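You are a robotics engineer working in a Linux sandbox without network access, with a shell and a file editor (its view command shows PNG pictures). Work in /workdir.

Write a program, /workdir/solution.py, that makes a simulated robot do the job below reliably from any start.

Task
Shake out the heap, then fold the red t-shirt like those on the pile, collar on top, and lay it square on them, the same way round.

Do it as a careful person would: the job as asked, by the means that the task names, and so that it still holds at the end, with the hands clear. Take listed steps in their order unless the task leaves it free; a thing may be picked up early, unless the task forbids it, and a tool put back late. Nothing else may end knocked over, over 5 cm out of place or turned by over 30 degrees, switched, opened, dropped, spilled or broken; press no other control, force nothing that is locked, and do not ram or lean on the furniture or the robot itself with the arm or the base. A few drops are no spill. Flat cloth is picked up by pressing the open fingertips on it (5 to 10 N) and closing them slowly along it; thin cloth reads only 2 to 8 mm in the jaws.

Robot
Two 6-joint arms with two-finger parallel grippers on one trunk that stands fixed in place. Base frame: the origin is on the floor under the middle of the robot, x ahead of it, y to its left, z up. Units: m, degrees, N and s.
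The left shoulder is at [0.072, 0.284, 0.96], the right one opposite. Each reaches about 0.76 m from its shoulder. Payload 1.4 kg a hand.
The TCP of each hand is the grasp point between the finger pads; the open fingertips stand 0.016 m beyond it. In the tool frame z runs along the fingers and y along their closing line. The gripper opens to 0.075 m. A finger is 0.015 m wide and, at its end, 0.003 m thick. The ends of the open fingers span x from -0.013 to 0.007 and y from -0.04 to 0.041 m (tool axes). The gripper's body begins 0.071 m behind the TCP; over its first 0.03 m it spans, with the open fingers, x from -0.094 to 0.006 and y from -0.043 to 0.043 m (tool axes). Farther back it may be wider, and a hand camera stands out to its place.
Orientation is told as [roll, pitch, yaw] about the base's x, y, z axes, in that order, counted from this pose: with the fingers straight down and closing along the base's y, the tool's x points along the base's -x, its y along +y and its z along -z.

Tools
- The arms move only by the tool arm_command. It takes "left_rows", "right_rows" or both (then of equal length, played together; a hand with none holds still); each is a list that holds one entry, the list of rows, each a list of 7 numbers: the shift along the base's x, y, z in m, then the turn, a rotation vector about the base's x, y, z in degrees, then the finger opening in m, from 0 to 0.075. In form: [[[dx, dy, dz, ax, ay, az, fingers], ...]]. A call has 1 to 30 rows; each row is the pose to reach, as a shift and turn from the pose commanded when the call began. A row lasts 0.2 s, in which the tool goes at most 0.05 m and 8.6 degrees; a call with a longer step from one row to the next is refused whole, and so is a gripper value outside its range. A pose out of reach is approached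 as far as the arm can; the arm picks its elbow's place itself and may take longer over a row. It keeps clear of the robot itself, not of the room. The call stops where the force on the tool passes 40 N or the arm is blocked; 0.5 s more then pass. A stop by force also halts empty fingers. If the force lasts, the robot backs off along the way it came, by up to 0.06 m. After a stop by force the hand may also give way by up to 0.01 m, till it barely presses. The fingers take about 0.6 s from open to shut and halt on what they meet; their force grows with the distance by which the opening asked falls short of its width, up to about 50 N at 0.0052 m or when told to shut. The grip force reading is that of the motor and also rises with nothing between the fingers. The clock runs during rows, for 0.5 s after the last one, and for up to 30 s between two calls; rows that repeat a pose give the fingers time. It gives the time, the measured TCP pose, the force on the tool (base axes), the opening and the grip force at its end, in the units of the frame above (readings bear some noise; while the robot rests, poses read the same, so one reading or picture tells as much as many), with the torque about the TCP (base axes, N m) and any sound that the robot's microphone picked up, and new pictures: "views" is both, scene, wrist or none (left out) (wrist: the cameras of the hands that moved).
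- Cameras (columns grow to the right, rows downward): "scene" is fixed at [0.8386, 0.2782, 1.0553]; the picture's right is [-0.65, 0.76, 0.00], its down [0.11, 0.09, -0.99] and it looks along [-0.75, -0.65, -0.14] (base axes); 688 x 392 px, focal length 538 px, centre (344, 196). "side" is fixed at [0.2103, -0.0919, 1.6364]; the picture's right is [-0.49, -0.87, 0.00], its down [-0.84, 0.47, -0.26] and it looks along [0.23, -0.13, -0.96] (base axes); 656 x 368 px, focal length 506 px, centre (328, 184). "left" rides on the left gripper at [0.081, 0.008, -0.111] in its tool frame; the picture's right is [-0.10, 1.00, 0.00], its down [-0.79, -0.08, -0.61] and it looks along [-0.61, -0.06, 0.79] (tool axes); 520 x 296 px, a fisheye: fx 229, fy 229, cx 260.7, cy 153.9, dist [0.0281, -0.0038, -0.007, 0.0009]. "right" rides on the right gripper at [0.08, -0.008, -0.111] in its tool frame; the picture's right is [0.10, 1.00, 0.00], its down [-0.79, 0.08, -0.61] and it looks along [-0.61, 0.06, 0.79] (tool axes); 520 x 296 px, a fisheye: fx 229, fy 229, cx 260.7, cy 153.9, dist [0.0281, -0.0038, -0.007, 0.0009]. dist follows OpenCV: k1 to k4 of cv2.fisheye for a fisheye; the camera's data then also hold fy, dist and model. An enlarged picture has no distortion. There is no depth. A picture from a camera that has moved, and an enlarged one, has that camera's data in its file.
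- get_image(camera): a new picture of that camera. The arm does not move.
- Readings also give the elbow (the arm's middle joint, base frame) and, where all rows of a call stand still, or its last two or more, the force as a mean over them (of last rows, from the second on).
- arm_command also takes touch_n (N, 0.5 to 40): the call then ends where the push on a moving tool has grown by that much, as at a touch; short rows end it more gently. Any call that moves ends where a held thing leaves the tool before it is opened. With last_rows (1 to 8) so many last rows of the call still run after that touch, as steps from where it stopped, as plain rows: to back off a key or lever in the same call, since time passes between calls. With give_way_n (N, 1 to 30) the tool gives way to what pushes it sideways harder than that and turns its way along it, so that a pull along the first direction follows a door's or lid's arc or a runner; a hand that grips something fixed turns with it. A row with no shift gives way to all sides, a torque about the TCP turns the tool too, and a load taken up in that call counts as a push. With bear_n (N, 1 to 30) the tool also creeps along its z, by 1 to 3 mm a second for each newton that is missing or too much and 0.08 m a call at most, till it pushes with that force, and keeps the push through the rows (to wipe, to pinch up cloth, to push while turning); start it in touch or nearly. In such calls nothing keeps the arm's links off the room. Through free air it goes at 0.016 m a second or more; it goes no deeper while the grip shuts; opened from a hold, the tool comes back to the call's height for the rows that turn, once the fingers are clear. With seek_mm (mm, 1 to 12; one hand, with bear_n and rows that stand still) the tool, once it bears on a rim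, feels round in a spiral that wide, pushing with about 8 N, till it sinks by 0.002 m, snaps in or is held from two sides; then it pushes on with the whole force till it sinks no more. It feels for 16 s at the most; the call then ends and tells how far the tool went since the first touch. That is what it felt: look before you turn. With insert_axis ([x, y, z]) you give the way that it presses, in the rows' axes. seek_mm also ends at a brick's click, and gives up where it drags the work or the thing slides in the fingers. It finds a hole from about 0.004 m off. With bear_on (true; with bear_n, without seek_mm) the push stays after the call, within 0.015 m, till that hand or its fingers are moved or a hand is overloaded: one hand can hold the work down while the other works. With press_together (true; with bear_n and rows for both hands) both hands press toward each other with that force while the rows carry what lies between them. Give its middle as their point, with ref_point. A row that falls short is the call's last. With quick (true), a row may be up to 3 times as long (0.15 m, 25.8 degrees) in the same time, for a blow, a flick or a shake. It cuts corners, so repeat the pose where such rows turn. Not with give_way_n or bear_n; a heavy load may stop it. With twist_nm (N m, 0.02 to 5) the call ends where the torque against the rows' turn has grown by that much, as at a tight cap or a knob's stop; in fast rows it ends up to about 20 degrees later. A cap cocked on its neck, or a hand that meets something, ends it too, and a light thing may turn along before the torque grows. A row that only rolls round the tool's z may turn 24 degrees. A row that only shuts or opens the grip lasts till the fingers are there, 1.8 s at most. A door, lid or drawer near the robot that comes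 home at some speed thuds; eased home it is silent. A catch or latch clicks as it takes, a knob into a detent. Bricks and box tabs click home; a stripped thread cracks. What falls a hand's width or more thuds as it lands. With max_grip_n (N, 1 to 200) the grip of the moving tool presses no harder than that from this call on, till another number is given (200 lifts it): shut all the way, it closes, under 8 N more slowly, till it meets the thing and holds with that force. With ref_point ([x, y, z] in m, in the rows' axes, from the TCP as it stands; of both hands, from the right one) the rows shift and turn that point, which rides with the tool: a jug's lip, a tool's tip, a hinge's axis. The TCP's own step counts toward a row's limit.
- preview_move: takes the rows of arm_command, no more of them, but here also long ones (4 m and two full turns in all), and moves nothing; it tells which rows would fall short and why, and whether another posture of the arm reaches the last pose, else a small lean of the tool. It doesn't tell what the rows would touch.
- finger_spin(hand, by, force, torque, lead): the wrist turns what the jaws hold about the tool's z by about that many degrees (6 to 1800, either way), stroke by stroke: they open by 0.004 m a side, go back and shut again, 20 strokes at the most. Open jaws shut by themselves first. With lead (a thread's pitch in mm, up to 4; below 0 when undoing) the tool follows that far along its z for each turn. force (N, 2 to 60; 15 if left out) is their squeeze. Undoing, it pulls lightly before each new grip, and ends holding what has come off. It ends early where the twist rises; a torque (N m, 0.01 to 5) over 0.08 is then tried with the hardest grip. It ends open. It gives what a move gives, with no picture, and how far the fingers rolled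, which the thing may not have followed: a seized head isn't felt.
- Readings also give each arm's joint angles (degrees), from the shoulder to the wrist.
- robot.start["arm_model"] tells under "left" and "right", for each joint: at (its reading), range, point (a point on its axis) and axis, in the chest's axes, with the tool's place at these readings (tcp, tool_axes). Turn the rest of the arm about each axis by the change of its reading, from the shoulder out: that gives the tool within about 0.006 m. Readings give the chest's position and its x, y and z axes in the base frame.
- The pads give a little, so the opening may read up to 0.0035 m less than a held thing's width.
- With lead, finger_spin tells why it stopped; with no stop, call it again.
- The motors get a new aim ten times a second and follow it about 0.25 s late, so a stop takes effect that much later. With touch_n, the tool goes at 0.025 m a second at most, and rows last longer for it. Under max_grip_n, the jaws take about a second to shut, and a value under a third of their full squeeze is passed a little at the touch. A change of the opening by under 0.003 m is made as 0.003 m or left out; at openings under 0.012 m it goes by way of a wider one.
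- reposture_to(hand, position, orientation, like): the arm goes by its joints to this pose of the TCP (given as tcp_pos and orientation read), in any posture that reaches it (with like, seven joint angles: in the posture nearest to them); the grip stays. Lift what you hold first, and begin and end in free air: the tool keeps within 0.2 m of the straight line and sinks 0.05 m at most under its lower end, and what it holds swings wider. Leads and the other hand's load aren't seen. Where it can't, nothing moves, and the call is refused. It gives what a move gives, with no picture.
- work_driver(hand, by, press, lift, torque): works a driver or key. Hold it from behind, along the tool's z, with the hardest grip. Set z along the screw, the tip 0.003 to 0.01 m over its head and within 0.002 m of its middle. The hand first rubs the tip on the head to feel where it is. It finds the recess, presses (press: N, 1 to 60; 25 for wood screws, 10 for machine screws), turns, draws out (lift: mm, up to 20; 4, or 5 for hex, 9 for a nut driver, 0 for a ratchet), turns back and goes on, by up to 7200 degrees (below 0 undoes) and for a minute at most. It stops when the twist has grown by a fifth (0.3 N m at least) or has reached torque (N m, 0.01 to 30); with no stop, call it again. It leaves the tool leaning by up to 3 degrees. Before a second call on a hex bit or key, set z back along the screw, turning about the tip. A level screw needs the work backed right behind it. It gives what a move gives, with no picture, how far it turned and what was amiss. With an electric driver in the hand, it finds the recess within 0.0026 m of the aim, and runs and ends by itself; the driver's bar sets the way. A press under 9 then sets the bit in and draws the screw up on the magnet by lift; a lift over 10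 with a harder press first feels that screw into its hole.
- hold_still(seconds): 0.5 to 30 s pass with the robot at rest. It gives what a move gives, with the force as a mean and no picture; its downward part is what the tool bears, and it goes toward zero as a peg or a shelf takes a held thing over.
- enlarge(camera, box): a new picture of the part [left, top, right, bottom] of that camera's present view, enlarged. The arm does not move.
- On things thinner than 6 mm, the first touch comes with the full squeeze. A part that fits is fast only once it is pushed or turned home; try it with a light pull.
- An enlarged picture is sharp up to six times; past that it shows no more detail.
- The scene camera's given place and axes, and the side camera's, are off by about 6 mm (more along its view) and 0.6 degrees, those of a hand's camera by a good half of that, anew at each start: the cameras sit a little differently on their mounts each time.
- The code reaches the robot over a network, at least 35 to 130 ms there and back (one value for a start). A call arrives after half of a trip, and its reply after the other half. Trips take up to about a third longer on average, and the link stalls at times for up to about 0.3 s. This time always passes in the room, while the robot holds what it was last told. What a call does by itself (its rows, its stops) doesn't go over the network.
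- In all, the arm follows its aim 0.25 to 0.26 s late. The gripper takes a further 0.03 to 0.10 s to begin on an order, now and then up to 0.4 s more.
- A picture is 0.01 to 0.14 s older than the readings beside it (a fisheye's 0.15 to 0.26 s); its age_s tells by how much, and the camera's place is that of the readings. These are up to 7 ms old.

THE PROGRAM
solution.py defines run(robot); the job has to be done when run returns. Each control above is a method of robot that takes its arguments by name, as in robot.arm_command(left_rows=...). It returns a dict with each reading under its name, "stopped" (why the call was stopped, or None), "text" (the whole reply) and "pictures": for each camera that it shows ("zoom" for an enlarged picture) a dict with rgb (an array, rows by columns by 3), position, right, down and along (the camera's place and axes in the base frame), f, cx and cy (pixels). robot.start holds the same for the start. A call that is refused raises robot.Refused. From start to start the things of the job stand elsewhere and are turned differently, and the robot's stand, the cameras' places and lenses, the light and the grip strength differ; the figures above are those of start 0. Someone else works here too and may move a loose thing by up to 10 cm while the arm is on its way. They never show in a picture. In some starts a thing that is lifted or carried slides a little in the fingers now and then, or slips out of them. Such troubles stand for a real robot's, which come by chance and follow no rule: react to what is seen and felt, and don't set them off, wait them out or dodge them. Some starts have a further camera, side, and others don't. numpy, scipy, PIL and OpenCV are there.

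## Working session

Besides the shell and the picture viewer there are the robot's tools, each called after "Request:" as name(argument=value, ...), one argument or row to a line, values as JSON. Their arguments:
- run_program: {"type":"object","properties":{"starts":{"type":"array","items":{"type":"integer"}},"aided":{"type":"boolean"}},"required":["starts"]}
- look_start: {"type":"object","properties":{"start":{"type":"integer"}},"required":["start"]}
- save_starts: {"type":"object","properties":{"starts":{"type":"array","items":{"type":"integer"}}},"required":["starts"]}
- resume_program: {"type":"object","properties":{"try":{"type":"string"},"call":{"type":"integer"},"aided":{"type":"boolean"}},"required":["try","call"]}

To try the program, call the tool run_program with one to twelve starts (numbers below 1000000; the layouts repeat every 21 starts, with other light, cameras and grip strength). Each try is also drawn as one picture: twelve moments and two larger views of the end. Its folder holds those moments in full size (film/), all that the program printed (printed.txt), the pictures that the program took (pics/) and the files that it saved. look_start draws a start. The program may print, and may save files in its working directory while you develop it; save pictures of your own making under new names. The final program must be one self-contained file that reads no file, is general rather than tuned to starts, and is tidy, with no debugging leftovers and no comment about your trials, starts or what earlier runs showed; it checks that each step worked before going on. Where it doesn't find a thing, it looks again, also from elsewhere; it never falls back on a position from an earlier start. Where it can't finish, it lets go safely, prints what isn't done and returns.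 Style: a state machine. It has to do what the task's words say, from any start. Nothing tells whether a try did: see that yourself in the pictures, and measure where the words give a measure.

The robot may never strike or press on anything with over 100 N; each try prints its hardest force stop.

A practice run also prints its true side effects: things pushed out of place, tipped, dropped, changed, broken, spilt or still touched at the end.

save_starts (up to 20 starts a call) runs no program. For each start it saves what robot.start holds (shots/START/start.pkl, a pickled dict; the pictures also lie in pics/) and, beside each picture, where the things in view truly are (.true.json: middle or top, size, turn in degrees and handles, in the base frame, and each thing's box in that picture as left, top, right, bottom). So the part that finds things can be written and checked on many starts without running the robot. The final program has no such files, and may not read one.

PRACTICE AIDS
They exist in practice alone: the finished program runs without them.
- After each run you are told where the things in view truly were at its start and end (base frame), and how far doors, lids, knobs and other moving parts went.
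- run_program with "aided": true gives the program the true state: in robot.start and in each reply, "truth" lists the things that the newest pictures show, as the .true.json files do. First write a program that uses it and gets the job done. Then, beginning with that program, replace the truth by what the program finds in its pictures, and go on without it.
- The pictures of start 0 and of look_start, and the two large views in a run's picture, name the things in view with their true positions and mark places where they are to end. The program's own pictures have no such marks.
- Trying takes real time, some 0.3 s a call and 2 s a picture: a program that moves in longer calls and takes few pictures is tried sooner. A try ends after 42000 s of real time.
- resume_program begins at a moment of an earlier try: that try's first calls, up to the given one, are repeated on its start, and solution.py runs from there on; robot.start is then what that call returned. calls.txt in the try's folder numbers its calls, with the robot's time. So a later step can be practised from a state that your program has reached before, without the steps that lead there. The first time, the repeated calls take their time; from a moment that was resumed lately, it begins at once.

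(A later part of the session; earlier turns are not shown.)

```bash
cd /workdir; cat src/p5_shirt.py src/p6_moves.py
```

```text
# ------------------------------------------------------ the shirt's shape
#
# The shirt's frame lies in the middle of its hem and heads for its collar.

HALF_WIDTH, LENGTH, ARMPIT = 0.16, 0.425, 0.26
CLOTH_Z = TABLE_Z + 0.006
FOLD_LINE, PARCEL_LENGTH = 0.088, 0.215


class Cloth:
    """The outline of the red cloth on the table."""

    def __init__(self, eyes, view):
        self.eyes, self.view = eyes, view
        self.top = top = eyes.top(view, CLOTH_Z)
        self.outline, self.area = top.outline(top.coloured(*RED))
        mask = np.zeros(top.clear.shape, np.uint8)
        if self.area:
            cv2.fillPoly(mask, [np.round((self.outline - top.origin) / top.cell)[:, ::-1].astype(np.int32)], 1)
        self.points = top.points[mask > 0]
        self.middle = self.points.mean(0) if self.area else None
        inner, outer = (cv2.distanceTransform(m, cv2.DIST_L2, 5) for m in (mask, 1 - mask))
        self._depth = (inner - outer) * top.cell

    def depth(self, points):
        """How far inside the outline the points lie; negative outside."""
        return self.top.value(self._depth + 1, points) - 1

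    def offset(self, reply, hand, point):
        """How far the cloth round this point lies from where it was seen from afar; None unless the hand sees it from above."""
        (x, y), view = point[:2], self.eyes.view(reply, hand)
        if unit(view.position - point)[2] < 0.73:
            return None
        close = self.eyes.top(view, CLOTH_Z, (x - 0.05, x + 0.05, y - 0.05, y + 0.05))
        red, distance = close.coloured(*RED) > 0, np.linalg.norm(close.points - (x, y), axis=-1)
        known = close.clear & (distance < 0.05) & (red | (close.rgb.max(2) > 0.35))
        if known.sum() < 300:
            return None
        shifts = np.mgrid[-0.026:0.027:0.002, -0.026:0.027:0.002].reshape(2, -1).T
        depth = self.depth(close.points[known] - shifts[:, None])
        wrong = np.clip(np.where(red[known], -depth, depth) / 0.004 + 0.5, 0, 1)
        misfit = np.average(wrong, 1, np.exp(-(distance[known] / 0.04) ** 2))
        best = (misfit + 50 * (shifts ** 2).sum(1)).argmin()
        if misfit[best] > 0.25 or abs(shifts[best]).max() > 0.025:
            raise Trouble('the shirt is not where it was seen')
        return shifts[best]

    def tip(self, direction, near=None, within=0.06):
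        """The outline's outermost point in this direction, if so wished of those near a point."""
        ahead = self.outline @ towards(direction)
        if near is not None:
            ahead = ahead - 2 * np.maximum(np.linalg.norm(self.outline - near, axis=1) - within, 0)
        return self.outline[ahead.argmax()]

    def inside(self, tip, inset):
        """The point that lies this far into the cloth from a tip."""
        return tip + inset * unit(self.points[np.linalg.norm(self.points - tip, axis=1) < 0.035].mean(0) - tip)

    def tips(self):
        return np.unique([self.tip(direction) for direction in range(0, 360, 10)], axis=0)

    def far_ends(self):
        """Pairs of tips, each with the left one first; those that lie farthest apart come first."""
        tips = sorted(self.tips(), key=lambda tip: tip[1])
        return sorted(((a, b) for i, a in enumerate(tips) for b in tips[:i]), key=lambda ends: -np.linalg.norm(ends[0] - ends[1]))

    def hem(self):
        """The two tips most like the ends of a hem on the near side, and how like (0 to 1)."""
        best = None, 0.
        for a, b in self.far_ends():
            up = unit(turned(b - a, 90))
            if 1.45 * HALF_WIDTH < np.linalg.norm(b - a) < 2.15 * HALF_WIDTH and abs(heading(up)) < 30 and up @ (self.middle - a) > 0:
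                edges = np.vstack([np.linspace(a, b, 20), np.linspace(a, a + 0.12 * up, 10), np.linspace(b, b + 0.12 * up, 10)])
                likeness = np.exp(-(self.depth(edges) / 0.018) ** 2).mean()
                best = max(best, ((a, b), likeness), key=lambda pair: pair[1])
        return best

    def sleeve_tips(self):
        """The outermost points, left and right, of the far half, as far as the hands reach it."""
        x = self.outline[:, 0]
        points = self.outline[(x >= min(self.middle[0], 0.6)) & (x < 0.67)]
        return [points[(points @ towards(70 * s)).argmax()] for s in (1, -1)] if len(points) else self.far_ends()[0]

    def sleeve_tips_askew(self):
        """After it hung by a sleeve and a corner of the hem: that sleeve, which is the end farther from the other sleeve, and the other."""
        ends, nearest = self.far_ends()[0], self.tip(180)
        return sorted([nearest, max(ends, key=lambda end: np.linalg.norm(end - nearest))], key=lambda tip: -tip[1])

    def body(self, guess, half):
        """The frame and half width that fit the hem and the sides below the sleeves."""
        points = self.outline[guess.local(self.outline)[:, 0] < ARMPIT - 0.04]
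        if len(points) < 50:
            raise Trouble('the shirt is not where it was laid')

        def errors(x):
            u, v = Frame(*x[:3]).local(points).T
            return np.maximum(-u, abs(v) - x[3])

        x = least_squares(errors, [*guess.place, half], loss='cauchy', f_scale=0.004, x_scale=[1, 1, 300, 1]).x
        return Frame(*x[:3]), x[3]

    def follow(self, frame, side):
        """The shirt's frame again, by the hem, the collar and the side that is still spread out."""
        u, v = frame.local(self.outline).T
        hem, edge = (u < 0.03) & (abs(v) < 0.06), (u > 0.06) & (u < ARMPIT - 0.04) & (side * v > FOLD_LINE + 0.03)
        if min(hem.sum(), edge.sum()) < 10:
            return frame
        origin = frame.world([np.median(u[hem]), np.median(v[edge]) - side * HALF_WIDTH])
        return Frame(*origin, heading(self.neck(frame).origin - origin))

    def neck(self, frame):
        """The middle of the collar's edge, between its two tips, as a frame that heads like the shirt's."""
        ends = [self.tip(frame.angle + 15 * s, frame.world([LENGTH + 0.01, 0.052 * s]), 0.03) for s in (1, -1)]
        return Frame(*np.mean(ends, 0), frame.angle).moved([-0.012, 0])

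    def extent(self, frame, side, low, high):
        """How far the cloth reaches to this side (1 left, -1 right) between two levels above the hem."""
        u, v = frame.local(self.outline).T
        return np.max(side * v[(u > low) & (u < high)], initial=-1.)

    def sleeve_hold(self, frame, side):
        u, v = frame.local(self.points).T
        outer = (u > ARMPIT - 0.04) & (side * v > self.extent(frame, side, ARMPIT - 0.04, LENGTH) - 0.026)
        return np.array([u[outer].mean(), side * v[outer].mean()])

    def hem_corner(self, frame, side):
        """Where the hem and a side meet, in the shirt's frame and mirrored to its left."""
        u, v = frame.local(self.outline).T
        v = side * v
        close = (u < 0.1) & (v > HALF_WIDTH - 0.06)
        if close.sum() < 20:
            raise Trouble('a corner of the hem is not to be seen')
        return np.array([np.percentile(u[close], 10), np.percentile(v[close & (u < u[close].min() + 0.05)], 85)])

    def flaw_of_side(self, frame, side):
        """What keeps this side from lying spread out, or None."""
        if self.extent(frame, side, ARMPIT - 0.03, LENGTH) < HALF_WIDTH - 0.012:
            return 'a sleeve is turned in'
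        if self.depth(frame.world([LENGTH - 0.05, side * 0.11])) < 0:
            return 'a shoulder is turned in'
        edge = frame.world([(u, side * HALF_WIDTH) for u in np.arange(0.04, 0.21, 0.02)])
        if self.depth(edge).min() < -0.02 or self.depth(frame.world([0, side * HALF_WIDTH])) < -0.035:
            return 'a side is turned in'

    def flaw_of_fold(self, frame, side):
        """What is wrong with this side, which has been turned over, or None."""
        widths = [self.extent(frame, side, u, u + 0.06) for u in np.arange(0.02, 0.36, 0.06)]
        if max(widths) > FOLD_LINE + 0.024 or min(widths) < FOLD_LINE - 0.028:
            return 'a side is not folded straight'

    def flaw(self, frame, half):
        """What keeps the shirt from lying spread out, or None."""
        u, v = frame.local(self.neck(frame).origin)
        if half < HALF_WIDTH - 0.009 or u < LENGTH - 0.018:
            return 'it lies in creases'
        if abs(v) > 0.018:
            return 'it lies askew'
        return self.flaw_of_side(frame, 1) or self.flaw_of_side(frame, -1)


def find_cloth(eyes, view):
    cloth = Cloth(eyes, view)
    return cloth if cloth.area > 0.008 else None


# ---------------------------------------------------------- handling cloth

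ASIDE = {h: forward(h, [-10, 0, 55, 82, 90, 0]) for h in HANDS}
PINCH_Z = TABLE_Z + 0.002


def other(hand):
    return HANDS[1 - HANDS.index(hand)]


def viewpoint(point):
    """The right hand's pose for looking down on this point, past the fingers."""
    outward = np.asarray(point) - BASE['right'][:2]
    past = np.interp(np.linalg.norm(outward), [0.235, 0.32, 0.55], [0, 20, 20])
    return forward('right', [min(heading(outward) + past, 62), 9, 33, 77, 105, -108])


def fingertips_at(hand, point, yaw=0., free=20., lean=0., room=4.):
    """A pose with the fingertips at the point, closing across `yaw` give or take `free`, and fairly upright."""
    options = [(abs(t - lean) + 30 * (d / max(free, 1)) ** 2, yaw + d, t)
               for d in np.arange(-free, free + 1, 5.) for t in range(-30, 47, 2)]
    for _, y, t in sorted(options):
        R = tool(y, t)
        p = np.asarray(point, float) - FINGERTIP * R[:, 2]
        if clear_of_trunk(p, R) and slack(hand, p, R) > room and slack(hand, p + 0.05 * UP, R) > 1:
            return p, R
    raise Trouble(f'the {hand} hand cannot reach {np.round(point, 2)}')


def nearest_to(hand, point, yaw, free, lean=0.):
    """The same, but a point that is too far away is drawn in towards the shoulder."""
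    inward = unit(at_height(BASE[hand] - point, 0))
    for distance in np.arange(0.004, 0.15, 0.008):
        try:
            fingertips_at(hand, point + (distance - 0.008) * inward, yaw, free, lean, room=2)
            return fingertips_at(hand, point + max(distance - 0.004, 0) * inward, yaw, free, lean, room=5)
        except Trouble:
            continue
    raise Trouble(f'the {hand} hand cannot reach {np.round(point, 2)}')


def crosswise(hand, point, axis, tilt=0., aside=20., room=4.):
    """A pose with the fingertips at the point that closes along `axis`.

    The fingers point towards the other hand, to keep the wrists apart, and forward by about `tilt`.
    """
    options = [(abs(t - tilt) + 0.7 * abs(inward - aside), t, inward) for t in range(-30, 91, 3) for inward in range(0, 66, 5)]
    for _, t, inward in sorted(options):
        R = rz(axis) @ ry(-t) @ tool(-90 * SIDE[hand], inward)
        p = np.asarray(point, float) - FINGERTIP * R[:, 2]
        if slack(hand, p, R) > room:
            return p, R
    raise Trouble(f'the {hand} hand cannot reach {np.round(point, 2)}')


def raised(poses, height):
    return {h: (p + height * UP, R) for h, (p, R) in poses.items()}


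def aim(path, cloth, poses, opening):
    """Hover over the poses for a pinch and correct them by a close look."""
    reply = path.fingers(opening, list(poses)).to(raised(poses, 0.05), by_joints=True).wait(2).run(views='wrist')
    offsets = {h: cloth.offset(reply, h, p + FINGERTIP * R[:, 2]) for h, (p, R) in poses.items()}
    return {h: (p if offsets[h] is None else p + at_height(offsets[h], 0), R) for h, (p, R) in poses.items()}


def pinch(path, poses, opening=0.035, lift=0.015):
    """Press the open fingertips on the cloth, close them along it and raise it a little."""
    arms, hands = path.arms, list(poses)
    depth = {h: np.interp(np.linalg.norm((p - BASE[h])[:2]), [0.3, 0.5], [0.008, 0.011]) + arms.deeper[h]
             for h, (p, R) in poses.items()}
    path.fingers(opening, hands).to(raised(poses, 0.05), by_joints=True).to(raised(poses, 0.012), step=0.02)
    path.to({h: (p - depth[h] * UP, R) for h, (p, R) in poses.items()}, rows=3).by(-0.0005 * UP, hands)
    try:
        path.run()
        path.by(0.002 * UP, hands, opening=0.014, rows=3).by(0.001 * UP, hands, opening=0.).by(0.003 * UP, hands, rows=3)
        path.by((lift + 0.005) * UP, hands, step=0.02).run()
    except Trouble as trouble:
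        for h in hands:
            arms.deeper[h] -= 0.003 * (h in str(trouble) and 'force' in str(trouble))
        raise
    for h in hands:
        if not arms.holds(h):
            arms.deeper[h] = min(arms.deeper[h] + 0.0015, 0.004)
            raise Trouble(f'the {h} hand caught no cloth')


def let_go(path, hands=HANDS, opening=0.03):
    return path.by(0.001 * UP, hands, opening=opening).by(0.002 * UP, hands, rows=2)


def draw_back(path, hands=HANDS):
    return path.to({h: (path.at[h][0] - 0.05 * path.at[h][1][:, 2] + 0.02 * UP, path.at[h][1]) for h in hands}, step=0.03)


class Spread:
    """The shirt, held by two pinches. Each hand keeps its turn against the line between them, so that nothing twists."""

    def __init__(self, arms):
        left, right = (arms.aim[h][0] for h in HANDS)
        self.arms, self.half_span = arms, max(np.linalg.norm(left - right) / 2, 0.125)
        self.rolls = {h: wrap(heading(arms.aim[h][1][:, 1]) - heading(left - right)) for h in HANDS}

    def at(self, x, z, lean, y=0.):
        return {h: leaning(h, [x, y + SIDE[h] * self.half_span, z], 0, lean, np.clip(self.rolls[h], -100, 100)) for h in HANDS}

    def lift(self):
        y = sum(self.arms.aim[h][0][1] for h in HANDS) / 4
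        self.arms.path().to(self.at(0.43, 1.04, 45, y)).to(self.at(0.45, 1.27, 75)).run()

    def stretch(self, most):
        """Part the hands until the cloth holds them back."""
        while self.half_span < most:
            self.half_span = min(self.half_span + 0.02, most)
            reply = self.arms.path().to(self.at(0.45, 1.27, 75)).run()
            reached = (reply['left_tcp_pos'][1] - reply['right_tcp_pos'][1]) / 2
            if reached < self.half_span - 0.009:
                self.half_span = reached
                break

    def shake(self):
        path = self.arms.path()
        for x, z in 3 * [(0.53, 1.21), (0.42, 1.3)]:
            path.to(self.at(x, z, 75), step=0.149, turn=25).wait(1)
        path.to(self.at(0.45, 1.27, 75)).run(quick=True)

    def put_down(self, path):
        draw_back(let_go(path)).run()

    def lay_away(self, hem_x):
        """Let the lower edge down on the table and lay the rest out beyond it."""
        y, far_x = max(self.half_span - 0.235, 0), max(hem_x + 0.3, 0.66)
        near_x = max(far_x - 0.39, 0.3)
        path = self.arms.path().to(self.at(near_x, 1.17, 60, y)).wait(2).to(self.at(near_x, 1.09, 50, y))
        self.put_down(path.to(self.at(far_x, TABLE_Z + 0.04, 40, y), step=0.04))

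    def fling(self, hem_x, turned_over=False):
        """Swing the hanging shirt out over the table, draw it down flat towards the robot and let go.

        If that turns it over, the fingers point along it and let go in the air, or they would double its edge.
        """
        path = self.arms.path()
        path.to(self.at(0.33, 1.22, 70)).run()
        for x, z, lean in ((0.42, 1.22, 70), (0.55, 1.21, 78), (0.66, 1.17, 82), (0.67, 1.15, 82), (0.67, 1.04, 74),
                           (0.63, 0.91, 54), (0.57, 0.83, 54 if turned_over else 36)):
            path.to(self.at(x, z, lean), step=0.149, turn=25)
        path.run(quick=True)
        end = self.at(max(hem_x + 0.015, 0.385), TABLE_Z + 0.06, 62) if turned_over else self.at(hem_x + 0.015, TABLE_Z + 0.028, 4)
        self.put_down(path.to(end, step=0.035))

    def draw_to(self, hem_x):
        self.put_down(self.arms.path().to(self.at(hem_x + 0.015, TABLE_Z + 0.028, 4), step=0.03))

    def lay_sideways(self, near_x, far_x):
        """Lay the shirt to the right, with the left hand's end of the held edge far and the right hand's near."""
        def at(y, z, turn, lean):
            line = (far_x - near_x) / 2 * towards(90 + turn)
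            points = {h: at_height([(near_x + far_x) / 2, y] + SIDE[h] * line, z) for h in HANDS}
            yaws = {h: heading(p - BASE[h]) * 0.75 for h, p in points.items()}
            return {h: leaning(h, p, yaws[h], lean, self.rolls[h] + turn - yaws[h]) for h, p in points.items()}

        path = self.arms.path().to(self.at(0.42, 1.0, 40)).to(at(-0.1, 1.17, -45, 50)).to(at(-0.17, 1.05, -65, 40))
        path.to(at(-0.12, 0.86, -80, 30)).to(at(0, TABLE_Z + 0.026, -90, 28), step=0.035)
        self.put_down(path)


def fold_side(arms, cloth, shirt, hand):
    """Turn the side next to this hand over: it takes the sleeve and the other hand the corner of the hem."""
    side, helper = SIDE[hand], other(hand)
    sleeve, hem = cloth.sleeve_hold(shirt, side), cloth.hem_corner(shirt, side) + [0.016, -0.011]

    def at(angle, above=0., beyond=0.):
        c, s = np.cos(np.radians(angle)), np.sin(np.radians(angle))

        def point(hold, line):
            arm = hold[1] - line
            return at_height(shirt.world([hold[0], side * (line + arm * c - beyond)]), PINCH_Z + above + 0.7 * arm * s)

        return {hand: nearest_to(hand, point(sleeve, FOLD_LINE - 0.007), shirt.angle, 25 if angle else 15),
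                helper: fingertips_at(helper, point(hem, hem[1] - 0.05), shirt.angle + side * (58 + angle / 15), 5, 28 + angle / 20)}

    waiting = leaning(helper, at_height(shirt.world([0.03, -side * 0.2]), 0.9))
    path = arms.path().fingers(0.035).to({hand: at(0, 0.1)[hand], helper: waiting}, by_joints=True)
    pinch(path, aim(path, cloth, at(0), 0.035), lift=0.012)
    for angle in (50, 90, 130, 165):
        path.to(at(angle, 0.01), step=0.035)
    let_go(path.to(at(180, 0.012, -0.003)), opening=0.025).to(at(180, 0.02, 0.013)).by([-0.01, 0, 0.05], step=0.03)
    path.to({helper: waiting, hand: leaning(hand, at_height(shirt.world([0.22, side * 0.1]), 0.9), 0, 20)}, by_joints=True)
    path.to({hand: leaning(hand, at_height(shirt.world([0.1, side * 0.24]), 0.92))}, by_joints=True).run()


def across(frame, u, z, half, tilt=0., aside=20.):
    """Poses for both hands on the two sides of a strip, closing along it."""
    return {h: crosswise(h, at_height(frame.world([u, SIDE[h] * half]), z), frame.angle, tilt, aside) for h in HANDS}


def fold_hem_to_collar(arms, cloth, strip, half):
    """Draw the strip nearer by its hem, then turn the hem over to the collar."""
    half, start, end = half - 0.016, 0.012, 0.40
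    path = arms.path().fingers(0.035).to(across(strip, start, PINCH_Z + 0.08, half + 0.04), by_joints=True)
    pinch(path, aim(path, cloth, across(strip, start, PINCH_Z, half), 0.035))
    strip = strip.moved([min(0.225 - strip.origin[0], 0), 0])
    path.to(across(strip, start, 0.765, half), step=0.03)
    for share, z, tilt in ((0.08, 0.83, 0), (0.25, 0.89, -10), (0.5, 0.915, -20), (0.78, 0.87, -30), (0.93, 0.81, -30), (1, 0.78, -30)):
        path.to(across(strip, start + share * (end - start), z, half, tilt), step=0.04)
    let_go(path).to(across(strip, end + 0.025, 0.795, half, -30)).by(0.06 * UP)
    path.to({h: (path.at[h][0] + [-0.08, SIDE[h] * 0.08, 0.03], path.at[h][1]) for h in HANDS}).run()


def swing_round(arms, parcel, near_x):
    """Pinch the left end of the fold and lead it round, so that the folded shirt trails half round on the table."""
    def at(point, turn, z):
        azimuth = heading(point - BASE['right'][:2])
        for lean in range(0, 50, 2):
            R = tool(azimuth, lean, parcel.angle - 60 + turn - azimuth)
            p = at_height(point, z) - FINGERTIP * R[:, 2]
            if slack('right', p, R) > 4:
                break
        return {'right': (p, R)}

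    hold, radius, first_turn = parcel.world(parcel.half * [-1, 1] + [0.018, -0.02]), 0.16, 30
    path = arms.path('right')
    pinch(path, at(hold, 0, PINCH_Z + 0.006), opening=0.05, lift=0.012)
    nearest = np.array([near_x, 0.085])
    path.to(at(nearest, first_turn, TABLE_Z + 0.02), step=0.025)
    pivot = nearest - radius * towards(parcel.angle + 140 + first_turn)
    for turn in np.linspace(first_turn, 180 - parcel.angle, 11)[1:]:
        path.to(at(pivot + radius * towards(parcel.angle + 140 + turn), turn, TABLE_Z + 0.02), step=0.025)
    draw_back(let_go(path.wait(1), ['right']), ['right']).run()


def lay_on_pile(arms, fold, z, inward, pile):
    """Lift the folded shirt by its fold and lay it on the pile, the collar first and facing up.

    `fold` lies in the middle of the fold, at height z, and heads away from the robot;
    the shirt lies beyond it (inward 1) or before it (inward -1).
    """
    def at(frame, u, height, tilt, half=0.074):
        return across(frame, u, height, half, tilt, 35)

    path = arms.path().fingers(0.05).to(at(fold, 0.016 * inward, z + 0.09, 15 * inward, 0.11), by_joints=True)
    pinch(path, at(fold, 0.016 * inward, z + 0.008, 15 * inward), opening=0.05, lift=0.02)
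    for u, height in ((0.04, 0.13), (0.1, 0.23), (0.08, 0.28)):
        path.to(at(fold, u * inward, z + height, 10), step=0.04)
    collar = pile.moved([PARCEL_LENGTH / 2 + 0.012, 0])
    path.to(at(collar, 0.04, PILE_TOP + PARCEL_LENGTH + 0.02, 10), step=0.04).wait(1)
    path.to(at(collar, 0.035, PILE_TOP + PARCEL_LENGTH - 0.01, 10), step=0.02).wait(2)
    for angle in (20, 40, 60, 78, 90):
        c, s = abs(np.cos(np.radians(angle))), np.sin(np.radians(angle))
        path.to(at(collar, 0.035 - (PARCEL_LENGTH + 0.02) * s ** 1.35,
                   PILE_TOP + 0.018 + (PARCEL_LENGTH - 0.028) * c ** 1.35, 10 + angle / 4.5), step=0.03)
    let_go(path.wait(2), opening=0.035).to(at(collar, -PARCEL_LENGTH - 0.015, PILE_TOP + 0.05, 30), step=0.02).by(0.06 * UP)
    path.by([0, 0.12, 0.04], ['left']).run()
```

```bash
cd /workdir; cat src/p7_slide.py; cat src/harness.py
```

```text
# ------------------------------------------------ sliding the tray and pile
#
# The pile lies where only the right hand reaches, and only two hands can lay the shirt neatly. So the pile is
# towed in by a fingertip on its top and, once the shirt lies on it, pushed back by two fingertips at its side.
# Either way it runs on an arc whose curvature grows with the distance between its middle and the line of force.
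# Places are rows of (x, y, angle).

SHOULDER = BASE['right'][:2]
TOWED_RADIUS, PUSHED_RADIUS = 0.112, 0.095
TOW_AREA = np.array([0.072, 0.053])
PUSH_REACH = (([20, 40, 60, 80, 94, 98], [0.675, 0.65, 0.605, 0.545, 0.51, 0]),
              ([58, 62, 80, 100, 120, 140, 160], [0, 0.59, 0.54, 0.485, 0.44, 0.405, 0.38]))
TRAY_STOPOVER = Frame(0.56, 0.07, 80)


def wall_pose(wall, above=0.):
    return at_height(wall.origin, TABLE_Z + 0.042 + above), tool(wall.angle, 46)


def tray_grip(tray, goal):
    """A hand and a place on the tray's walls that it reaches both before and after the slide, or None."""
    length, width = tray.half
    holds = [((-length + 0.045, width - 0.002), 0), ((-length + 0.025, width - 0.002), 0), ((length - 0.045, width - 0.002), 180),
             ((-length + 0.002, width - 0.045), -90), ((length - 0.002, width - 0.045), -90)]
    for hand in ('right', 'left'):
        for hold in holds:
            poses = [wall_pose(place.moved(*hold), above) for place in (tray, goal) for above in (0, 0.08)]
            if all(slack(hand, p + 0.006 * unit(BASE[hand] - p), R) > 1 and clear_of_trunk(p, R) for p, R in poses):
                return hand, hold


def slide_tray(arms, tray, goal):
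    """Pinch the tray's wall and slide it to the goal or, if no grip allows that, to a stopover; returns where to."""
    goal = goal if tray_grip(tray, goal) else TRAY_STOPOVER
    if not tray_grip(tray, goal):
        raise Trouble('the tray is out of reach')
    hand, hold = tray_grip(tray, goal)
    start, end = tray.moved(*hold), goal.moved(*hold)

    def at(wall, above=0.):
        return {hand: wall_pose(wall, above)}

    path = arms.path(hand).fingers(0.06).to(at(start, 0.08), by_joints=True).to(at(start), step=0.02)
    path.fingers(0.).wait(1).run(max_grip_n=15)
    if not arms.holds(hand):
        raise Trouble("the fingers missed the tray's wall")
    if hand == 'right' and np.linalg.norm(end.origin - start.origin) > 0.2:
        azimuth = 0.7 * max(heading(wall.origin - SHOULDER) for wall in (start, end))
        reach = max(np.linalg.norm(wall.origin - SHOULDER) for wall in (start, end)) - 0.04
        path.to(at(Frame(*SHOULDER + reach * towards(azimuth), azimuth + 25), 0.002), step=0.03, turn=6)
    path.to(at(end, 0.002), step=0.03, turn=6).wait(1).run()
    let_go(path, [hand], 0.04).to(at(end, 0.08), step=0.03).run(max_grip_n=200)
    return Box(*goal.place, tray.half)


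def on_arc(start, end, share):
    """The place after this share of the arc from start to end."""
    turn = end[..., 2] - start[..., 2]
    scale = share * np.sinc(share * turn / 360) / np.sinc(turn / 360)
    chord = turned(end[..., :2] - start[..., :2], (share - 1) * turn / 2) * scale[..., None]
    return start + np.concatenate([chord, share * turn[..., None]], -1)


def course_of(start, end):
    """The way that the pile's middle goes along the arc, in the pile's own axes, and its turn in radians."""
    turn = end[..., 2] - start[..., 2]
    return turned(end[..., :2] - start[..., :2], -start[..., 2] - turn / 2) / np.sinc(turn / 360)[..., None], np.radians(turn)


def tow_holds(start, end, half):
    """Where on the pile to press for each arc, and a cost that is infinite where it can't be done."""
    course, turn = course_of(start, end)
    length = np.linalg.norm(course, axis=-1) + 1e-9
    course = course / length[..., None]
    ahead = np.linspace(-0.06, 0.08, 8)[:, None]
    holds = ahead[..., None] * course + (TOWED_RADIUS ** 2 * turn / length)[..., None] * course[..., ::-1] * [1, -1]
    costs = np.where((abs(holds) < TOW_AREA).all(-1), length * (2 + 40 * np.maximum(0.03 - ahead, 0)), np.inf)
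    for share in (0, 0.5, 1):
        place = on_arc(start, end, share)
        point = place[..., :2] + turned(holds, place[..., 2])
        reach = np.linalg.norm(point - SHOULDER, axis=-1)
        costs += np.where((point[..., 0] > 0.28) & (reach < 0.675), 4 * np.maximum(reach - 0.58, 0), np.inf)
    best = costs.argmin(0), np.arange(len(turn))
    return holds[best], costs[best]


def push_holds(start, end, half):
    """For each arc: where on the pile's side to push, heading which way and with which roll of the hand; and the cost."""
    course, turn = course_of(start, end)
    face = np.round(heading(course) / 90)
    ahead, aside = (turned(course, -90 * face) + 1e-9).T
    depth, width = np.where(face % 2, half[1], half[0]), np.where(face % 2, half[0], half[1])
    line = -(PUSHED_RADIUS ** 2 * turn + depth * aside) / ahead
    offset = np.clip(line, 0.058 - width, width - 0.058)
    hold = turned(np.column_stack([-depth, offset]), 90 * face)
    slant, beside = abs(aside / ahead) / 0.45, abs(line - offset) / 0.025
    costs = np.where((slant < 1) & (beside < 1), 2 * ahead + 0.5 * slant ** 4 + 0.5 * beside ** 4, np.inf) + [[0], [0.3]]
    for share in (0, 0.5, 1):
        place = on_arc(start, end, share)
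        point, direction = place[:, :2] + turned(hold, place[:, 2]), place[:, 2] + 90 * face
        across_arm = abs(wrap(direction - heading(point - SHOULDER)))
        spare = np.array([np.interp(across_arm, *reach) for reach in PUSH_REACH]) - np.linalg.norm(point - SHOULDER, axis=-1)
        behind = point[:, 0] - (0.16 if share else 0.19) * np.cos(np.radians(direction))
        costs += np.where((spare > 0) & (behind > TRUNK_FRONT + 0.02), 5 * np.maximum(0.03 - spare, 0), np.inf)
    return np.column_stack([hold, 90 * face, 180 * costs.argmin(0)]), costs.min(0)


def plan_slide(pile, goal, tolerance, holds_for, allowed):
    """The first arc, as (hold, end), of the cheapest way to the goal; None if it is best to stay.

    Random arcs are added backwards from the goal; of the places they start at, the best in each neighbourhood is kept.
    """
    def arcs(starts, ends):
        holds, costs = holds_for(starts, ends, pile.half)
        free = allowed(on_arc(starts, ends, 0.33)) & allowed(on_arc(starts, ends, 0.67)) & allowed(ends)
        length, turn = np.linalg.norm((ends - starts)[:, :2], axis=1), abs(ends - starts)[:, 2]
        return holds, np.where(free & (length < 0.3) & (turn < 100), 1 + costs, np.inf)

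    def off_goal(places):
        off = places - goal
        return ((off[..., :2] / tolerance[:2]) ** 2).sum(-1) + (wrap(off[..., 2]) / tolerance[2]) ** 2

    random = np.random.default_rng(0)
    close = goal + random.normal(size=(1500, 3)) * tolerance * random.uniform(0, 2, (1500, 1))
    places, to_go = close, off_goal(close)
    for _ in range(5):
        parents = random.integers(len(places), size=20000)
        length = random.uniform(0.02, 0.3, len(parents))
        turn = random.uniform(-1, 1, len(parents)) * np.minimum(750 * length, 100)
        starts = places[parents] + np.column_stack([length[:, None] * towards(random.uniform(0, 360, len(parents))), turn])
        places, to_go = np.vstack([places, starts]), np.r_[to_go, to_go[parents] + arcs(starts, places[parents])[1]]
        order = np.argsort(to_go)[:np.isfinite(to_go).sum()]
        cells = np.round(places[order] / [0.02, 0.02, 10]) @ [1e6, 1e3, 1]
        keep = order[np.unique(cells, return_index=True)[1]]
        places, to_go = places[keep], to_go[keep]
    ends, to_go = np.vstack([close, places]), np.r_[off_goal(close), to_go]
    ends[:, 2] = pile.angle + wrap(ends[:, 2] - pile.angle)
    holds, costs = arcs(np.broadcast_to(pile.place, ends.shape), ends)
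    best = (costs + to_go).argmin()
    return (holds[best], ends[best]) if costs[best] + to_go[best] < off_goal(pile.place) else None


def tow(arms, hold, start, end):
    """Press on the pile at `hold` and lead it along the arc, turning the fingers with it."""
    places = [on_arc(start, end, share) for share in np.linspace(0, 1, 7)]
    points = [Frame(*place).world(hold) for place in places]
    spin = np.array([place[2] - heading(point - SHOULDER) for place, point in zip(places, points)])

    def at(i, above=None):
        outward = points[i] - SHOULDER
        depth = np.interp(np.linalg.norm(outward), [0.25, 0.33, 0.48, 0.62], [0.012, 0.018, 0.027, 0.038])
        for lean in range(10, 60, 2):
            R = tool(heading(outward), lean, np.clip(spin[i] - spin[3], -60, 60))
            p = at_height(points[i], PILE_TOP) - FINGERTIP * R[:, 2]
            if slack('right', p - depth * UP, R) > 4:
                break
        return {'right': (p + (-depth if above is None else above) * UP, R)}

    path = arms.path('right').fingers(0.)
    path.to(at(0, 0.08), by_joints=True).to(at(0, 0.012), step=0.025).to(at(0), step=0.015).wait(1)
    for i in range(1, len(points)):
        path.to(at(i), step=0.03)
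    path.wait(1).to(at(-1, 0.02), step=0.02).to(at(-1, 0.08)).run()


def push(arms, hold, start, end):
    """Push the pile's lowest shirt with both open fingertips along the arc."""
    leans = range(30, 13, -2) if hold[3] else sorted(range(18, 47, 2), key=lambda lean: abs(lean - 38))

    def at(share, back=0., above=0.):
        contact = Frame(*on_arc(start, end, share)).moved(hold[:2], hold[2])
        tips = at_height(contact.world([-back - (0.006 if hold[3] else 0.01), 0]), TABLE_Z + 0.009 + above)
        poses = [(tips - FINGERTIP * R[:, 2], R) for R in (tool(contact.angle, lean, hold[3]) for lean in leans)]
        return {'right': next((pose for pose in poses if slack('right', *pose) > 3), poses[0])}

    path = arms.path('right').fingers(0.075)
    path.to(at(0, 0.035, 0.12), by_joints=True).to(at(0, 0.035, 0.03), step=0.035).to(at(0, 0.035), step=0.015).run()
    path.to(at(0), step=0.02).run()
    for share in np.linspace(0, 1, 7)[1:]:
        path.to(at(share, -0.005 * share), step=0.025, turn=6)
        if share in (0.5, 1): path.run()
    path.to(at(1, 0.03, 0.01), step=0.025).to(at(1, 0.04, 0.12)).run()
"""Dev harness: logs states, keeps replies, can begin at a given state."""
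from dev import *
import prog
from prog import *
prog.print=log
class Stop(Exception): pass
def show(x):
    if isinstance(x,Box): return f'Box({x.place} {2*x.half})'
    if isinstance(x,Frame): return f'Frame({x.place})'
    if isinstance(x,(Arms,Eyes,View,Cloth,Path,dict)) or callable(x): return '.'
    if isinstance(x,float): return '%.3f'%x
    if isinstance(x,(tuple,list)): return '('+', '.join(map(show,x))+')'
    return str(x)
def spy(name):
    f=getattr(prog,name)
    def g(*a,**k):
        if name.startswith(('find','neckline','plan')):
            r=f(*a,**k); log('   ',name,*map(show,a),'->',show(r) if not isinstance(r,Cloth) else 'area %.3f len %.3f hem %.2f'%(r.area,np.ptp(r.outline[:,0]),r.hem()[1])); return r
        log('  >',name,*map(show,a)); return f(*a,**k)
    setattr(prog,name,g)
for n in 'find_tray find_pile find_stack find_parcel find_cloth neckline plan_slide slide_tray tow push swing_round lay_on_pile fold_side fold_hem_to_collar'.split(): spy(n)
def spy_method(name):
    f=getattr(Job,name)
    def g(s,*a,**k): log('  >>',name,*map(show,a)); return f(s,*a,**k)
    setattr(Job,name,g)
for n in 'shake_by_ends shake_by_hem draw_to_middle turn_over change_corners'.split(): spy_method(n)
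_off=Cloth.offset
def offset(s,reply,hand,point):
    r=_off(s,reply,hand,point); log('    offset',hand,point,r); return r
Cloth.offset=offset
def spy_spread(name):
    f=getattr(Spread,name)
    def g(s,*a,**k):
        r=f(s,*a,**k); log('    held',name,*map(show,a),'half_span %.3f'%s.half_span,[round(v) for v in s.rolls.values()])
        if name in('stretch','shake') and s.arms.robot.peek: s.arms.robot.get_image(camera='scene')
        return r
    setattr(Spread,name,g)
for n in 'stretch shake lay_away fling draw_to lay_sideways'.split(): spy_spread(n)
_flaw=Cloth.flaw
def flaw(s,frame,half):
    r=_flaw(s,frame,half); log('    flaw',show(frame),'half %.3f'%half,'neck',frame.local(s.neck(frame).origin),'sleeves',[round(s.extent(frame,k,ARMPIT-.03,LENGTH),3) for k in(1,-1)],r); return r
Cloth.flaw=flaw
STATES='find_table park_tray inspect_shirt fold_left fold_right fold_in_half turn_round check_turn fetch_pile stack check_stack return_pile return_tray finish'.split()
def go(robot,begin=None,stop=(),cls=Job,minutes=600,peek=False):
    t0=time.time()
    rec=Rec(robot); rec.peek=peek; job=rec.job=cls(rec)
    def wrap_state(name,f):
        def g():
            log('==',name,'call',rec.n,'t %.0f'%job.arms.reply['t'],'min %.0f'%((time.time()-t0)/60))
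            if name in stop or time.time()-t0>60*minutes: raise Stop
            return f()
        g.__name__=name; return g
    for n in STATES: setattr(job,n,wrap_state(n,getattr(job,n)))
    if begin:
        def find_table(): return begin(job)
        job.find_table=find_table
    try: job.run()
    except Stop: pass
    except Exception:
        import traceback; log(traceback.format_exc()); print('CRASH')
    return job
def old_calibration(job,*specs):
    for run,n in specs: job.eyes.calibrate(load(run)[n][3])
```

```bash
cd /workdir; cat src/p8_job.py
```

```text
# ----------------------------------------------------------------- the job

MIDDLE, RIGHT, FAR_RIGHT = np.array([(0.48, 0.), (0.5, -0.33), (0.52, -0.72)])
WORK_AREA = Box(0.55, 0., 0, [0.35, 0.24])
CLEAR_NECKLINE = 4.5
MOST_VISITS = {'inspect_shirt': 14, 'fetch_pile': 12, 'return_pile': 14}


class Job:
    """A state machine: each state looks, checks what was done before, takes one step and returns the next state."""

    def __init__(self, robot):
        self.arms, self.eyes = Arms(robot), Eyes(robot)
        self.visits = Counter()
        self.tray = self.tray_home = self.pile = self.pile_home = None
        self.shirt_at, self.shirt, self.parcel = RIGHT, None, None
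        self.laid, self.hem_shakes, self.sleeve_shakes, self.other_face = None, 0, 0, None
        self.pile_away, self.stacked, self.given_up = False, False, False
        self.not_done = []

    def run(self):
        state = self.find_table
        while state:
            self.visits[state.__name__] += 1
            if self.visits[state.__name__] > MOST_VISITS.get(state.__name__, 6):
                state = self.give_up(state)
                continue
            try:
                state = state()
            except Trouble as trouble:
                print(f'{state.__name__}: {trouble}')
                self.free_hands()
        print('Not done: ' + '; '.join(self.not_done) if self.not_done else 'The shirt lies folded on the pile.')

    def give_up(self, state):
        """Note what is left undone and go on to what can still be put back."""
        if state == self.finish:
            return None
        if state == self.return_tray:
            self.not_done.append('the tray is not back in its place')
            return self.finish
        if state == self.return_pile:
            self.not_done.append('the pile is not back in its place')
        else:
            self.not_done.append(f'the shirt is not folded on the pile ({state.__name__} failed)')
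        self.given_up = True
        if self.pile_away and state != self.return_pile:
            return self.return_pile
        return self.return_tray if self.tray_home else self.finish

    def free_hands(self):
        """Put down whatever the hands still hold, and raise them."""
        arms = self.arms
        for _ in range(3):
            try:
                path = arms.path()
                carrying = [h for h in HANDS if arms.holds(h) and arms.aim[h][0][2] > TABLE_Z + 0.2]
                if len(carrying) == 1:
                    idle = other(carrying[0])
                    path.fingers(0.04, [idle]).to({idle: ASIDE[idle]}, by_joints=True)
                for x, z, lean in ((0.55, 1.15, 75), (0.56, 0.9, 45), (self.hem_x + 0.1, 0.78, 10)) if carrying else ():
                    y, half_span = 0.05 * self.pile_away, 0.125 * (len(carrying) - 1)
                    path.to({h: leaning(h, [x, y + SIDE[h] * half_span, z], 0, lean) for h in carrying})
                low = [h for h in HANDS if path.at[h][0][2] < TABLE_Z + 0.2]
                draw_back(let_go(path), low).by(0.04 * UP, low).run(max_grip_n=200)
                return arms.get_in_step()
            except Trouble as trouble:
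                print(f'freeing the hands: {trouble}')

    # ---- looking

    @property
    def hem_x(self):
        """How far from the robot to lay the hem."""
        return np.clip(self.eyes.corner[0] + 0.025, 0.26, 0.41)

    def look(self, point):
        goals = {'right': viewpoint(point)}
        if np.linalg.norm(self.arms.aim['left'][0] - ASIDE['left'][0]) > 0.02:
            goals['left'] = ASIDE['left']
        path = self.arms.path(*goals).to(goals, by_joints=True, opening=0.).wait(2)
        return self.eyes.survey(path.run(views='wrist'), 'right')

    def find(self, name, finder, point):
        """Look for a thing where it should be, then all along the table; returns it and the view."""
        for place in (point, point + [0, 0.12], point - [0, 0.12], MIDDLE, RIGHT, FAR_RIGHT):
            view = self.look(place)
            thing = finder(self.eyes, view)
            if thing:
                return thing, view
        raise Trouble(f'the {name} is not to be seen')

    def find_shirt(self):
        cloth = self.find('shirt', find_cloth, self.shirt_at)[0]
        if cloth.top.in_sight(cloth.outline).mean() < 0.95 and np.linalg.norm(cloth.middle - self.shirt_at) > 0.04:
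            cloth = self.find('shirt', find_cloth, cloth.middle)[0]
        self.shirt_at = cloth.middle
        return cloth

    # ---- making room

    def find_table(self):
        arms, eyes = self.arms, self.eyes
        if not eyes.calibrate(arms.reply):
            swing = 12 * self.visits['find_table']
            goals = {'left': forward('left', [swing - 30, 2, 44, 81, 60, 112]), 'right': viewpoint(MIDDLE - [0, swing / 500])}
            if not eyes.calibrate(arms.path().to(goals, by_joints=True, opening=0.).wait(2).run(views='wrist')):
                raise Trouble("the table's corner is not to be seen")
        near, left = eyes.corner
        goals = {'left': leaning('left', [near + 0.07, left - 0.08, 0.83], 0, -16), 'right': viewpoint(MIDDLE)}
        eyes.calibrate(arms.path().to(goals, by_joints=True, opening=0.).wait(2).run(views='wrist'))
        return self.park_tray

    def park_tray(self):
        """Slide the tray out of the only place that both hands reach."""
        self.tray = self.find('tray', find_tray, self.tray.origin if self.tray else MIDDLE)[0].lengthwise(45)
        if WORK_AREA.gap(self.tray.place, self.tray.half) > 0:
            return self.inspect_shirt
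        self.tray_home = self.tray_home or self.tray
        self.tray = slide_tray(self.arms, self.tray, Frame(min(self.eyes.corner[0] + 0.54, 0.79), -0.39, 0))
        return self.park_tray

    # ---- spreading the shirt out

    def inspect_shirt(self):
        """Judge how the shirt lies, and take the step that brings it nearer to lying flat on its face.

        Hanging by its hem lets the shoulders fall out, and hanging by its sleeves lets the hem fall out.
        """
        cloth = self.find_shirt()
        if self.laid == 'sideways':
            return self.change_corners(cloth)
        corners, likeness = cloth.hem()
        if self.laid == 'upright' and likeness > 0.6:
            left, right = corners
            self.shirt, half = cloth.body(Frame(*(left + right) / 2, heading(left - right) - 90), HALF_WIDTH)
            flaw = cloth.flaw(self.shirt, half)
            if not flaw and self.face_up(cloth):
                return self.turn_over(cloth, corners)
            if not flaw and self.shirt.origin[0] > self.hem_x + 0.05:
                self.take_hem(cloth, corners).draw_to(self.hem_x)
                self.laid = 'upright'
                return self.inspect_shirt
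            if not flaw and abs(self.shirt.angle) < 9 and abs(self.shirt.origin[1]) < 0.04:
                return self.fold_left
            if self.hem_shakes < 2:
                return self.shake_by_hem(cloth, corners)
        if self.laid and self.sleeve_shakes < 3:
            self.sleeve_shakes += 1
            return self.shake_by_ends(cloth, [cloth.sleeve_tips() if self.laid == 'upright' else cloth.sleeve_tips_askew()])
        self.sleeve_shakes, self.other_face, pairs = 0, None, cloth.far_ends()
        return self.shake_by_ends(cloth, pairs[:max(3, len(pairs) // 15)])

    def face_up(self, cloth):
        """Whether the front of the collar shows; once both faces have been seen, it is the one that shows it better."""
        clearness = neckline(self.eyes, cloth.view, cloth.neck(self.shirt), CLOTH_Z)
        face_up = clearness > (CLEAR_NECKLINE if self.other_face is None else self.other_face)
        if face_up:
            self.other_face = clearness
        return face_up

    def grips(self, cloth, tips, inset, yaws, free, lean=0.):
        points = [np.maximum(cloth.inside(tip, inset), [self.eyes.corner[0] + 0.012, -np.inf]) for tip in tips]
        return {h: fingertips_at(h, at_height(point, PINCH_Z), yaw, free, lean) for h, point, yaw in zip(HANDS, points, yaws)}

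    def take(self, cloth, poses, opening):
        path = self.arms.path().fingers(opening)
        path.to({h: (p + [0, SIDE[h] * 0.04, 0.12], R) for h, (p, R) in poses.items()}, by_joints=True)
        pinch(path, aim(path, cloth, poses, opening), opening, lift=0.03)
        self.shirt_at, self.laid = MIDDLE, None
        return Spread(self.arms)

    def take_hem(self, cloth, corners, yaws=(0, 0), free=25, lean=0.):
        return self.take(cloth, self.grips(cloth, corners, 0.014, yaws, free, lean), 0.04)

    def shake_by_ends(self, cloth, pairs):
        """Take the shirt by the first of these pairs of tips that the hands reach, and shake it out."""
        for tips in pairs:
            try:
                poses = self.grips(cloth, tips, 0.008, [heading(tip - BASE[h][:2]) for h, tip in zip(HANDS, tips)], 30)
            except Trouble:
                continue
            held = self.take(cloth, poses, 0.03)
            held.lift()
            held.stretch(0.28)
            held.shake()
            held.stretch(0.28)
            held.lay_away(self.hem_x)
            self.hem_shakes, self.laid = 0, 'askew' if held.half_span > 0.255 else 'upright'
            return self.inspect_shirt
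        return self.draw_to_middle(cloth)

    def draw_to_middle(self, cloth):
        """Only one hand reaches the shirt: it lays it where both do."""
        hand = 'left' if self.shirt_at[1] > 0 else 'right'
        tip = cloth.tip(heading(np.array([self.hem_x, 0]) - self.shirt_at))
        point = at_height(cloth.inside(tip, 0.012), PINCH_Z)
        path = self.arms.path().to({other(hand): ASIDE[other(hand)]}, by_joints=True)
        pinch(path, {hand: fingertips_at(hand, point, heading(point - BASE[hand]), 60)}, lift=0.03)
        path.to({hand: leaning(hand, [self.hem_x + 0.12, -SIDE[hand] * 0.06, 0.79], SIDE[hand] * -40)}, step=0.035)
        draw_back(let_go(path, [hand]), [hand]).run()
        self.shirt_at, self.laid = MIDDLE, None
        return self.inspect_shirt

    def shake_by_hem(self, cloth, corners):
        held = self.take_hem(cloth, corners)
        self.hem_shakes += 1
        held.lift()
        held.stretch(HALF_WIDTH - 0.01)
        if self.hem_shakes > 1:
            held.shake()
        held.fling(self.hem_x)
        self.laid = 'upright'
        return self.inspect_shirt

    def sideways_ends(self):
        near_x = np.clip(self.hem_x + 0.015, 0.29, 0.37)
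        return near_x, near_x + 0.28

    def turn_over(self, cloth, corners):
        """Lay the hem down sideways, so that the hands can then change corners."""
        self.take_hem(cloth, corners, (0, 25), 15).lay_sideways(*self.sideways_ends())
        self.shirt_at, self.laid = np.array([0.48, -0.15]), 'sideways'
        return self.inspect_shirt

    def change_corners(self, cloth):
        corners = [cloth.tip(direction, (x, 0)) for direction, x in zip((135, 45), self.sideways_ends())]
        held = self.take_hem(cloth, corners, (-40, 40), 15, 26)
        held.lift()
        held.stretch(HALF_WIDTH - 0.01)
        held.fling(self.hem_x, turned_over=True)
        self.hem_shakes, self.laid = 0, 'upright'
        return self.inspect_shirt

    # ---- folding

    def start_over(self, flaw):
        print(f'starting over: {flaw}')
        self.laid, self.stacked = None, False
        return self.return_pile if self.pile_away else self.inspect_shirt

    def fold_left(self):
        return self.fold('left', self.fold_right)

    def fold_right(self):
        return self.fold('right', self.fold_in_half)

    def fold(self, hand, then):
        cloth, side = self.find_shirt(), SIDE[hand]
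        shirt = self.shirt = cloth.follow(self.shirt, side)
        flaw = cloth.flaw_of_side(shirt, side) or hand == 'right' and cloth.flaw_of_fold(shirt, 1)
        if flaw:
            return self.start_over(flaw)
        fold_side(self.arms, cloth, shirt, hand)
        return then

    def fold_in_half(self):
        cloth = self.find_shirt()
        strip, half = cloth.body(self.shirt, FOLD_LINE)
        strip = Frame(*strip.origin, heading(cloth.neck(self.shirt).origin - strip.origin))
        flaw = cloth.flaw_of_fold(strip, 1) or cloth.flaw_of_fold(strip, -1)
        if flaw:
            return self.start_over(flaw)
        fold_hem_to_collar(self.arms, cloth, strip, max(half, 0.08))
        self.shirt_at = np.array([0.55, strip.origin[1]])
        return self.turn_round

    def find_parcel(self, angle):
        """The folded shirt, headed for its collar, which lies roughly this way; None if it has come undone."""
        parcel = find_parcel(self.eyes, self.find_shirt().view, TABLE_Z)
        parcel = parcel and parcel.turned_to(angle)
        return parcel if parcel and (abs(2 * parcel.half - [PARCEL_LENGTH, 2 * FOLD_LINE]) < 0.03).all() else None

    def turn_round(self):
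        """Turn the folded shirt so that, flipped onto the pile, it has its collar where the pile's are."""
        parcel = self.find_parcel(0)
        if not parcel:
            return self.start_over('the folded shirt is not square')
        swing_round(self.arms, parcel, max(0.29, self.eyes.corner[0] - 0.02))
        self.shirt_at = MIDDLE
        return self.check_turn

    def check_turn(self):
        self.parcel = self.find_parcel(180)
        if not self.parcel or abs(wrap(self.parcel.angle - 180)) > 25:
            return self.start_over('the folded shirt did not turn as a whole')
        return self.fetch_pile

    # ---- stacking

    def slide_pile(self, goal, tolerance, holds_for, move, obstacles):
        """Slide the pile one arc further; returns False once it is at the goal, or can't come nearer."""
        def allowed(places):
            free = [box.gap(places, self.pile.half) > 0.02 for box in obstacles if box]
            return np.all(free + [places[:, 0] > self.eyes.corner[0] + 0.05], axis=0)

        plan = plan_slide(self.pile, goal, np.array(tolerance), holds_for, allowed)
        if plan:
            self.pile_away = True
            move(self.arms, plan[0], self.pile.place, plan[1])
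            self.pile = Box(*plan[1], self.pile.half)
        return bool(plan)

    def fetch_pile(self):
        pile, view = self.find('pile', find_pile, self.pile.origin if self.pile else FAR_RIGHT)
        if not self.pile_away:
            pile = pile.lengthwise(0)
            ends = [neckline(self.eyes, view, pile.moved([sign * pile.half[0], 0], 90 - 90 * sign), PILE_TOP) for sign in (1, -1)]
            self.pile = self.pile_home = pile.turned_to(pile.angle + (180 if ends[1] > max(2 * ends[0], CLEAR_NECKLINE) else 0))
        self.pile = Box(*pile.lengthwise(self.pile.angle).place, self.pile_home.half)
        beside = self.parcel.corners()[:, 1].min() - self.pile.half[1] - 0.045
        goal = np.array([max(0.42, self.eyes.corner[0] + 0.08), min(beside, -0.22), 0])
        if self.slide_pile(goal, (0.02, 0.015, 6), tow_holds, tow, [self.tray, self.parcel]):
            return self.fetch_pile
        if np.linalg.norm(self.pile.origin - goal[:2]) > 0.06:
            raise Trouble('the pile cannot be brought within reach of both hands')
        return self.stack

    def stack(self):
        parcel = self.find_parcel(self.parcel.angle)
        if not parcel:
            return self.start_over('the folded shirt has come undone')
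        lay_on_pile(self.arms, parcel.moved([-parcel.half[0], 0], -180 * np.sign(parcel.angle)), TABLE_Z, -1, self.pile)
        return self.check_stack

    def check_stack(self):
        parcel = find_parcel(self.eyes, self.look(self.pile.origin), PILE_TOP)
        parcel = parcel and parcel.turned_to(self.pile.angle)
        if not parcel or (abs(parcel.half - self.pile.half) > 0.02).any():
            self.shirt_at = self.pile.origin
            return self.start_over('the shirt came undone on the pile')
        if abs(self.pile.local(parcel.corners()) - self.pile.local(self.pile.corners())).max() > 0.03 and self.visits['check_stack'] < 3:
            lay_on_pile(self.arms, parcel.moved([-parcel.half[0], 0]), PILE_TOP, 1, self.pile)
            return self.check_stack
        self.stacked = True
        return self.return_pile

    # ---- tidying up

    def return_pile(self):
        pile = self.find('pile', find_stack if self.stacked else find_pile, self.pile.origin)[0]
        self.pile = Box(*pile.turned_to(self.pile.angle).place, self.pile_home.half)
        if self.slide_pile(self.pile_home.place, (0.014, 0.014, 7), push_holds, push, [self.tray]):
            return self.return_pile
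        if np.linalg.norm(self.pile.origin - self.pile_home.origin) > 0.045:
            raise Trouble('the pile cannot be pushed to its place')
        self.pile_away = False
        return self.return_tray if self.stacked or self.given_up else self.inspect_shirt

    def return_tray(self):
        home = self.tray_home
        if home:
            self.tray = self.find('tray', find_tray, self.tray.origin)[0].lengthwise(45)
        if not home or np.linalg.norm(self.tray.origin - home.origin) < 0.03 and abs(self.tray.angle - home.angle) < 14:
            return self.finish
        self.tray = slide_tray(self.arms, self.tray, home)
        return self.return_tray

    def finish(self):
        self.arms.path().to(ASIDE, by_joints=True, opening=0.04).run()


def run(robot):
    Job(robot).run()
```

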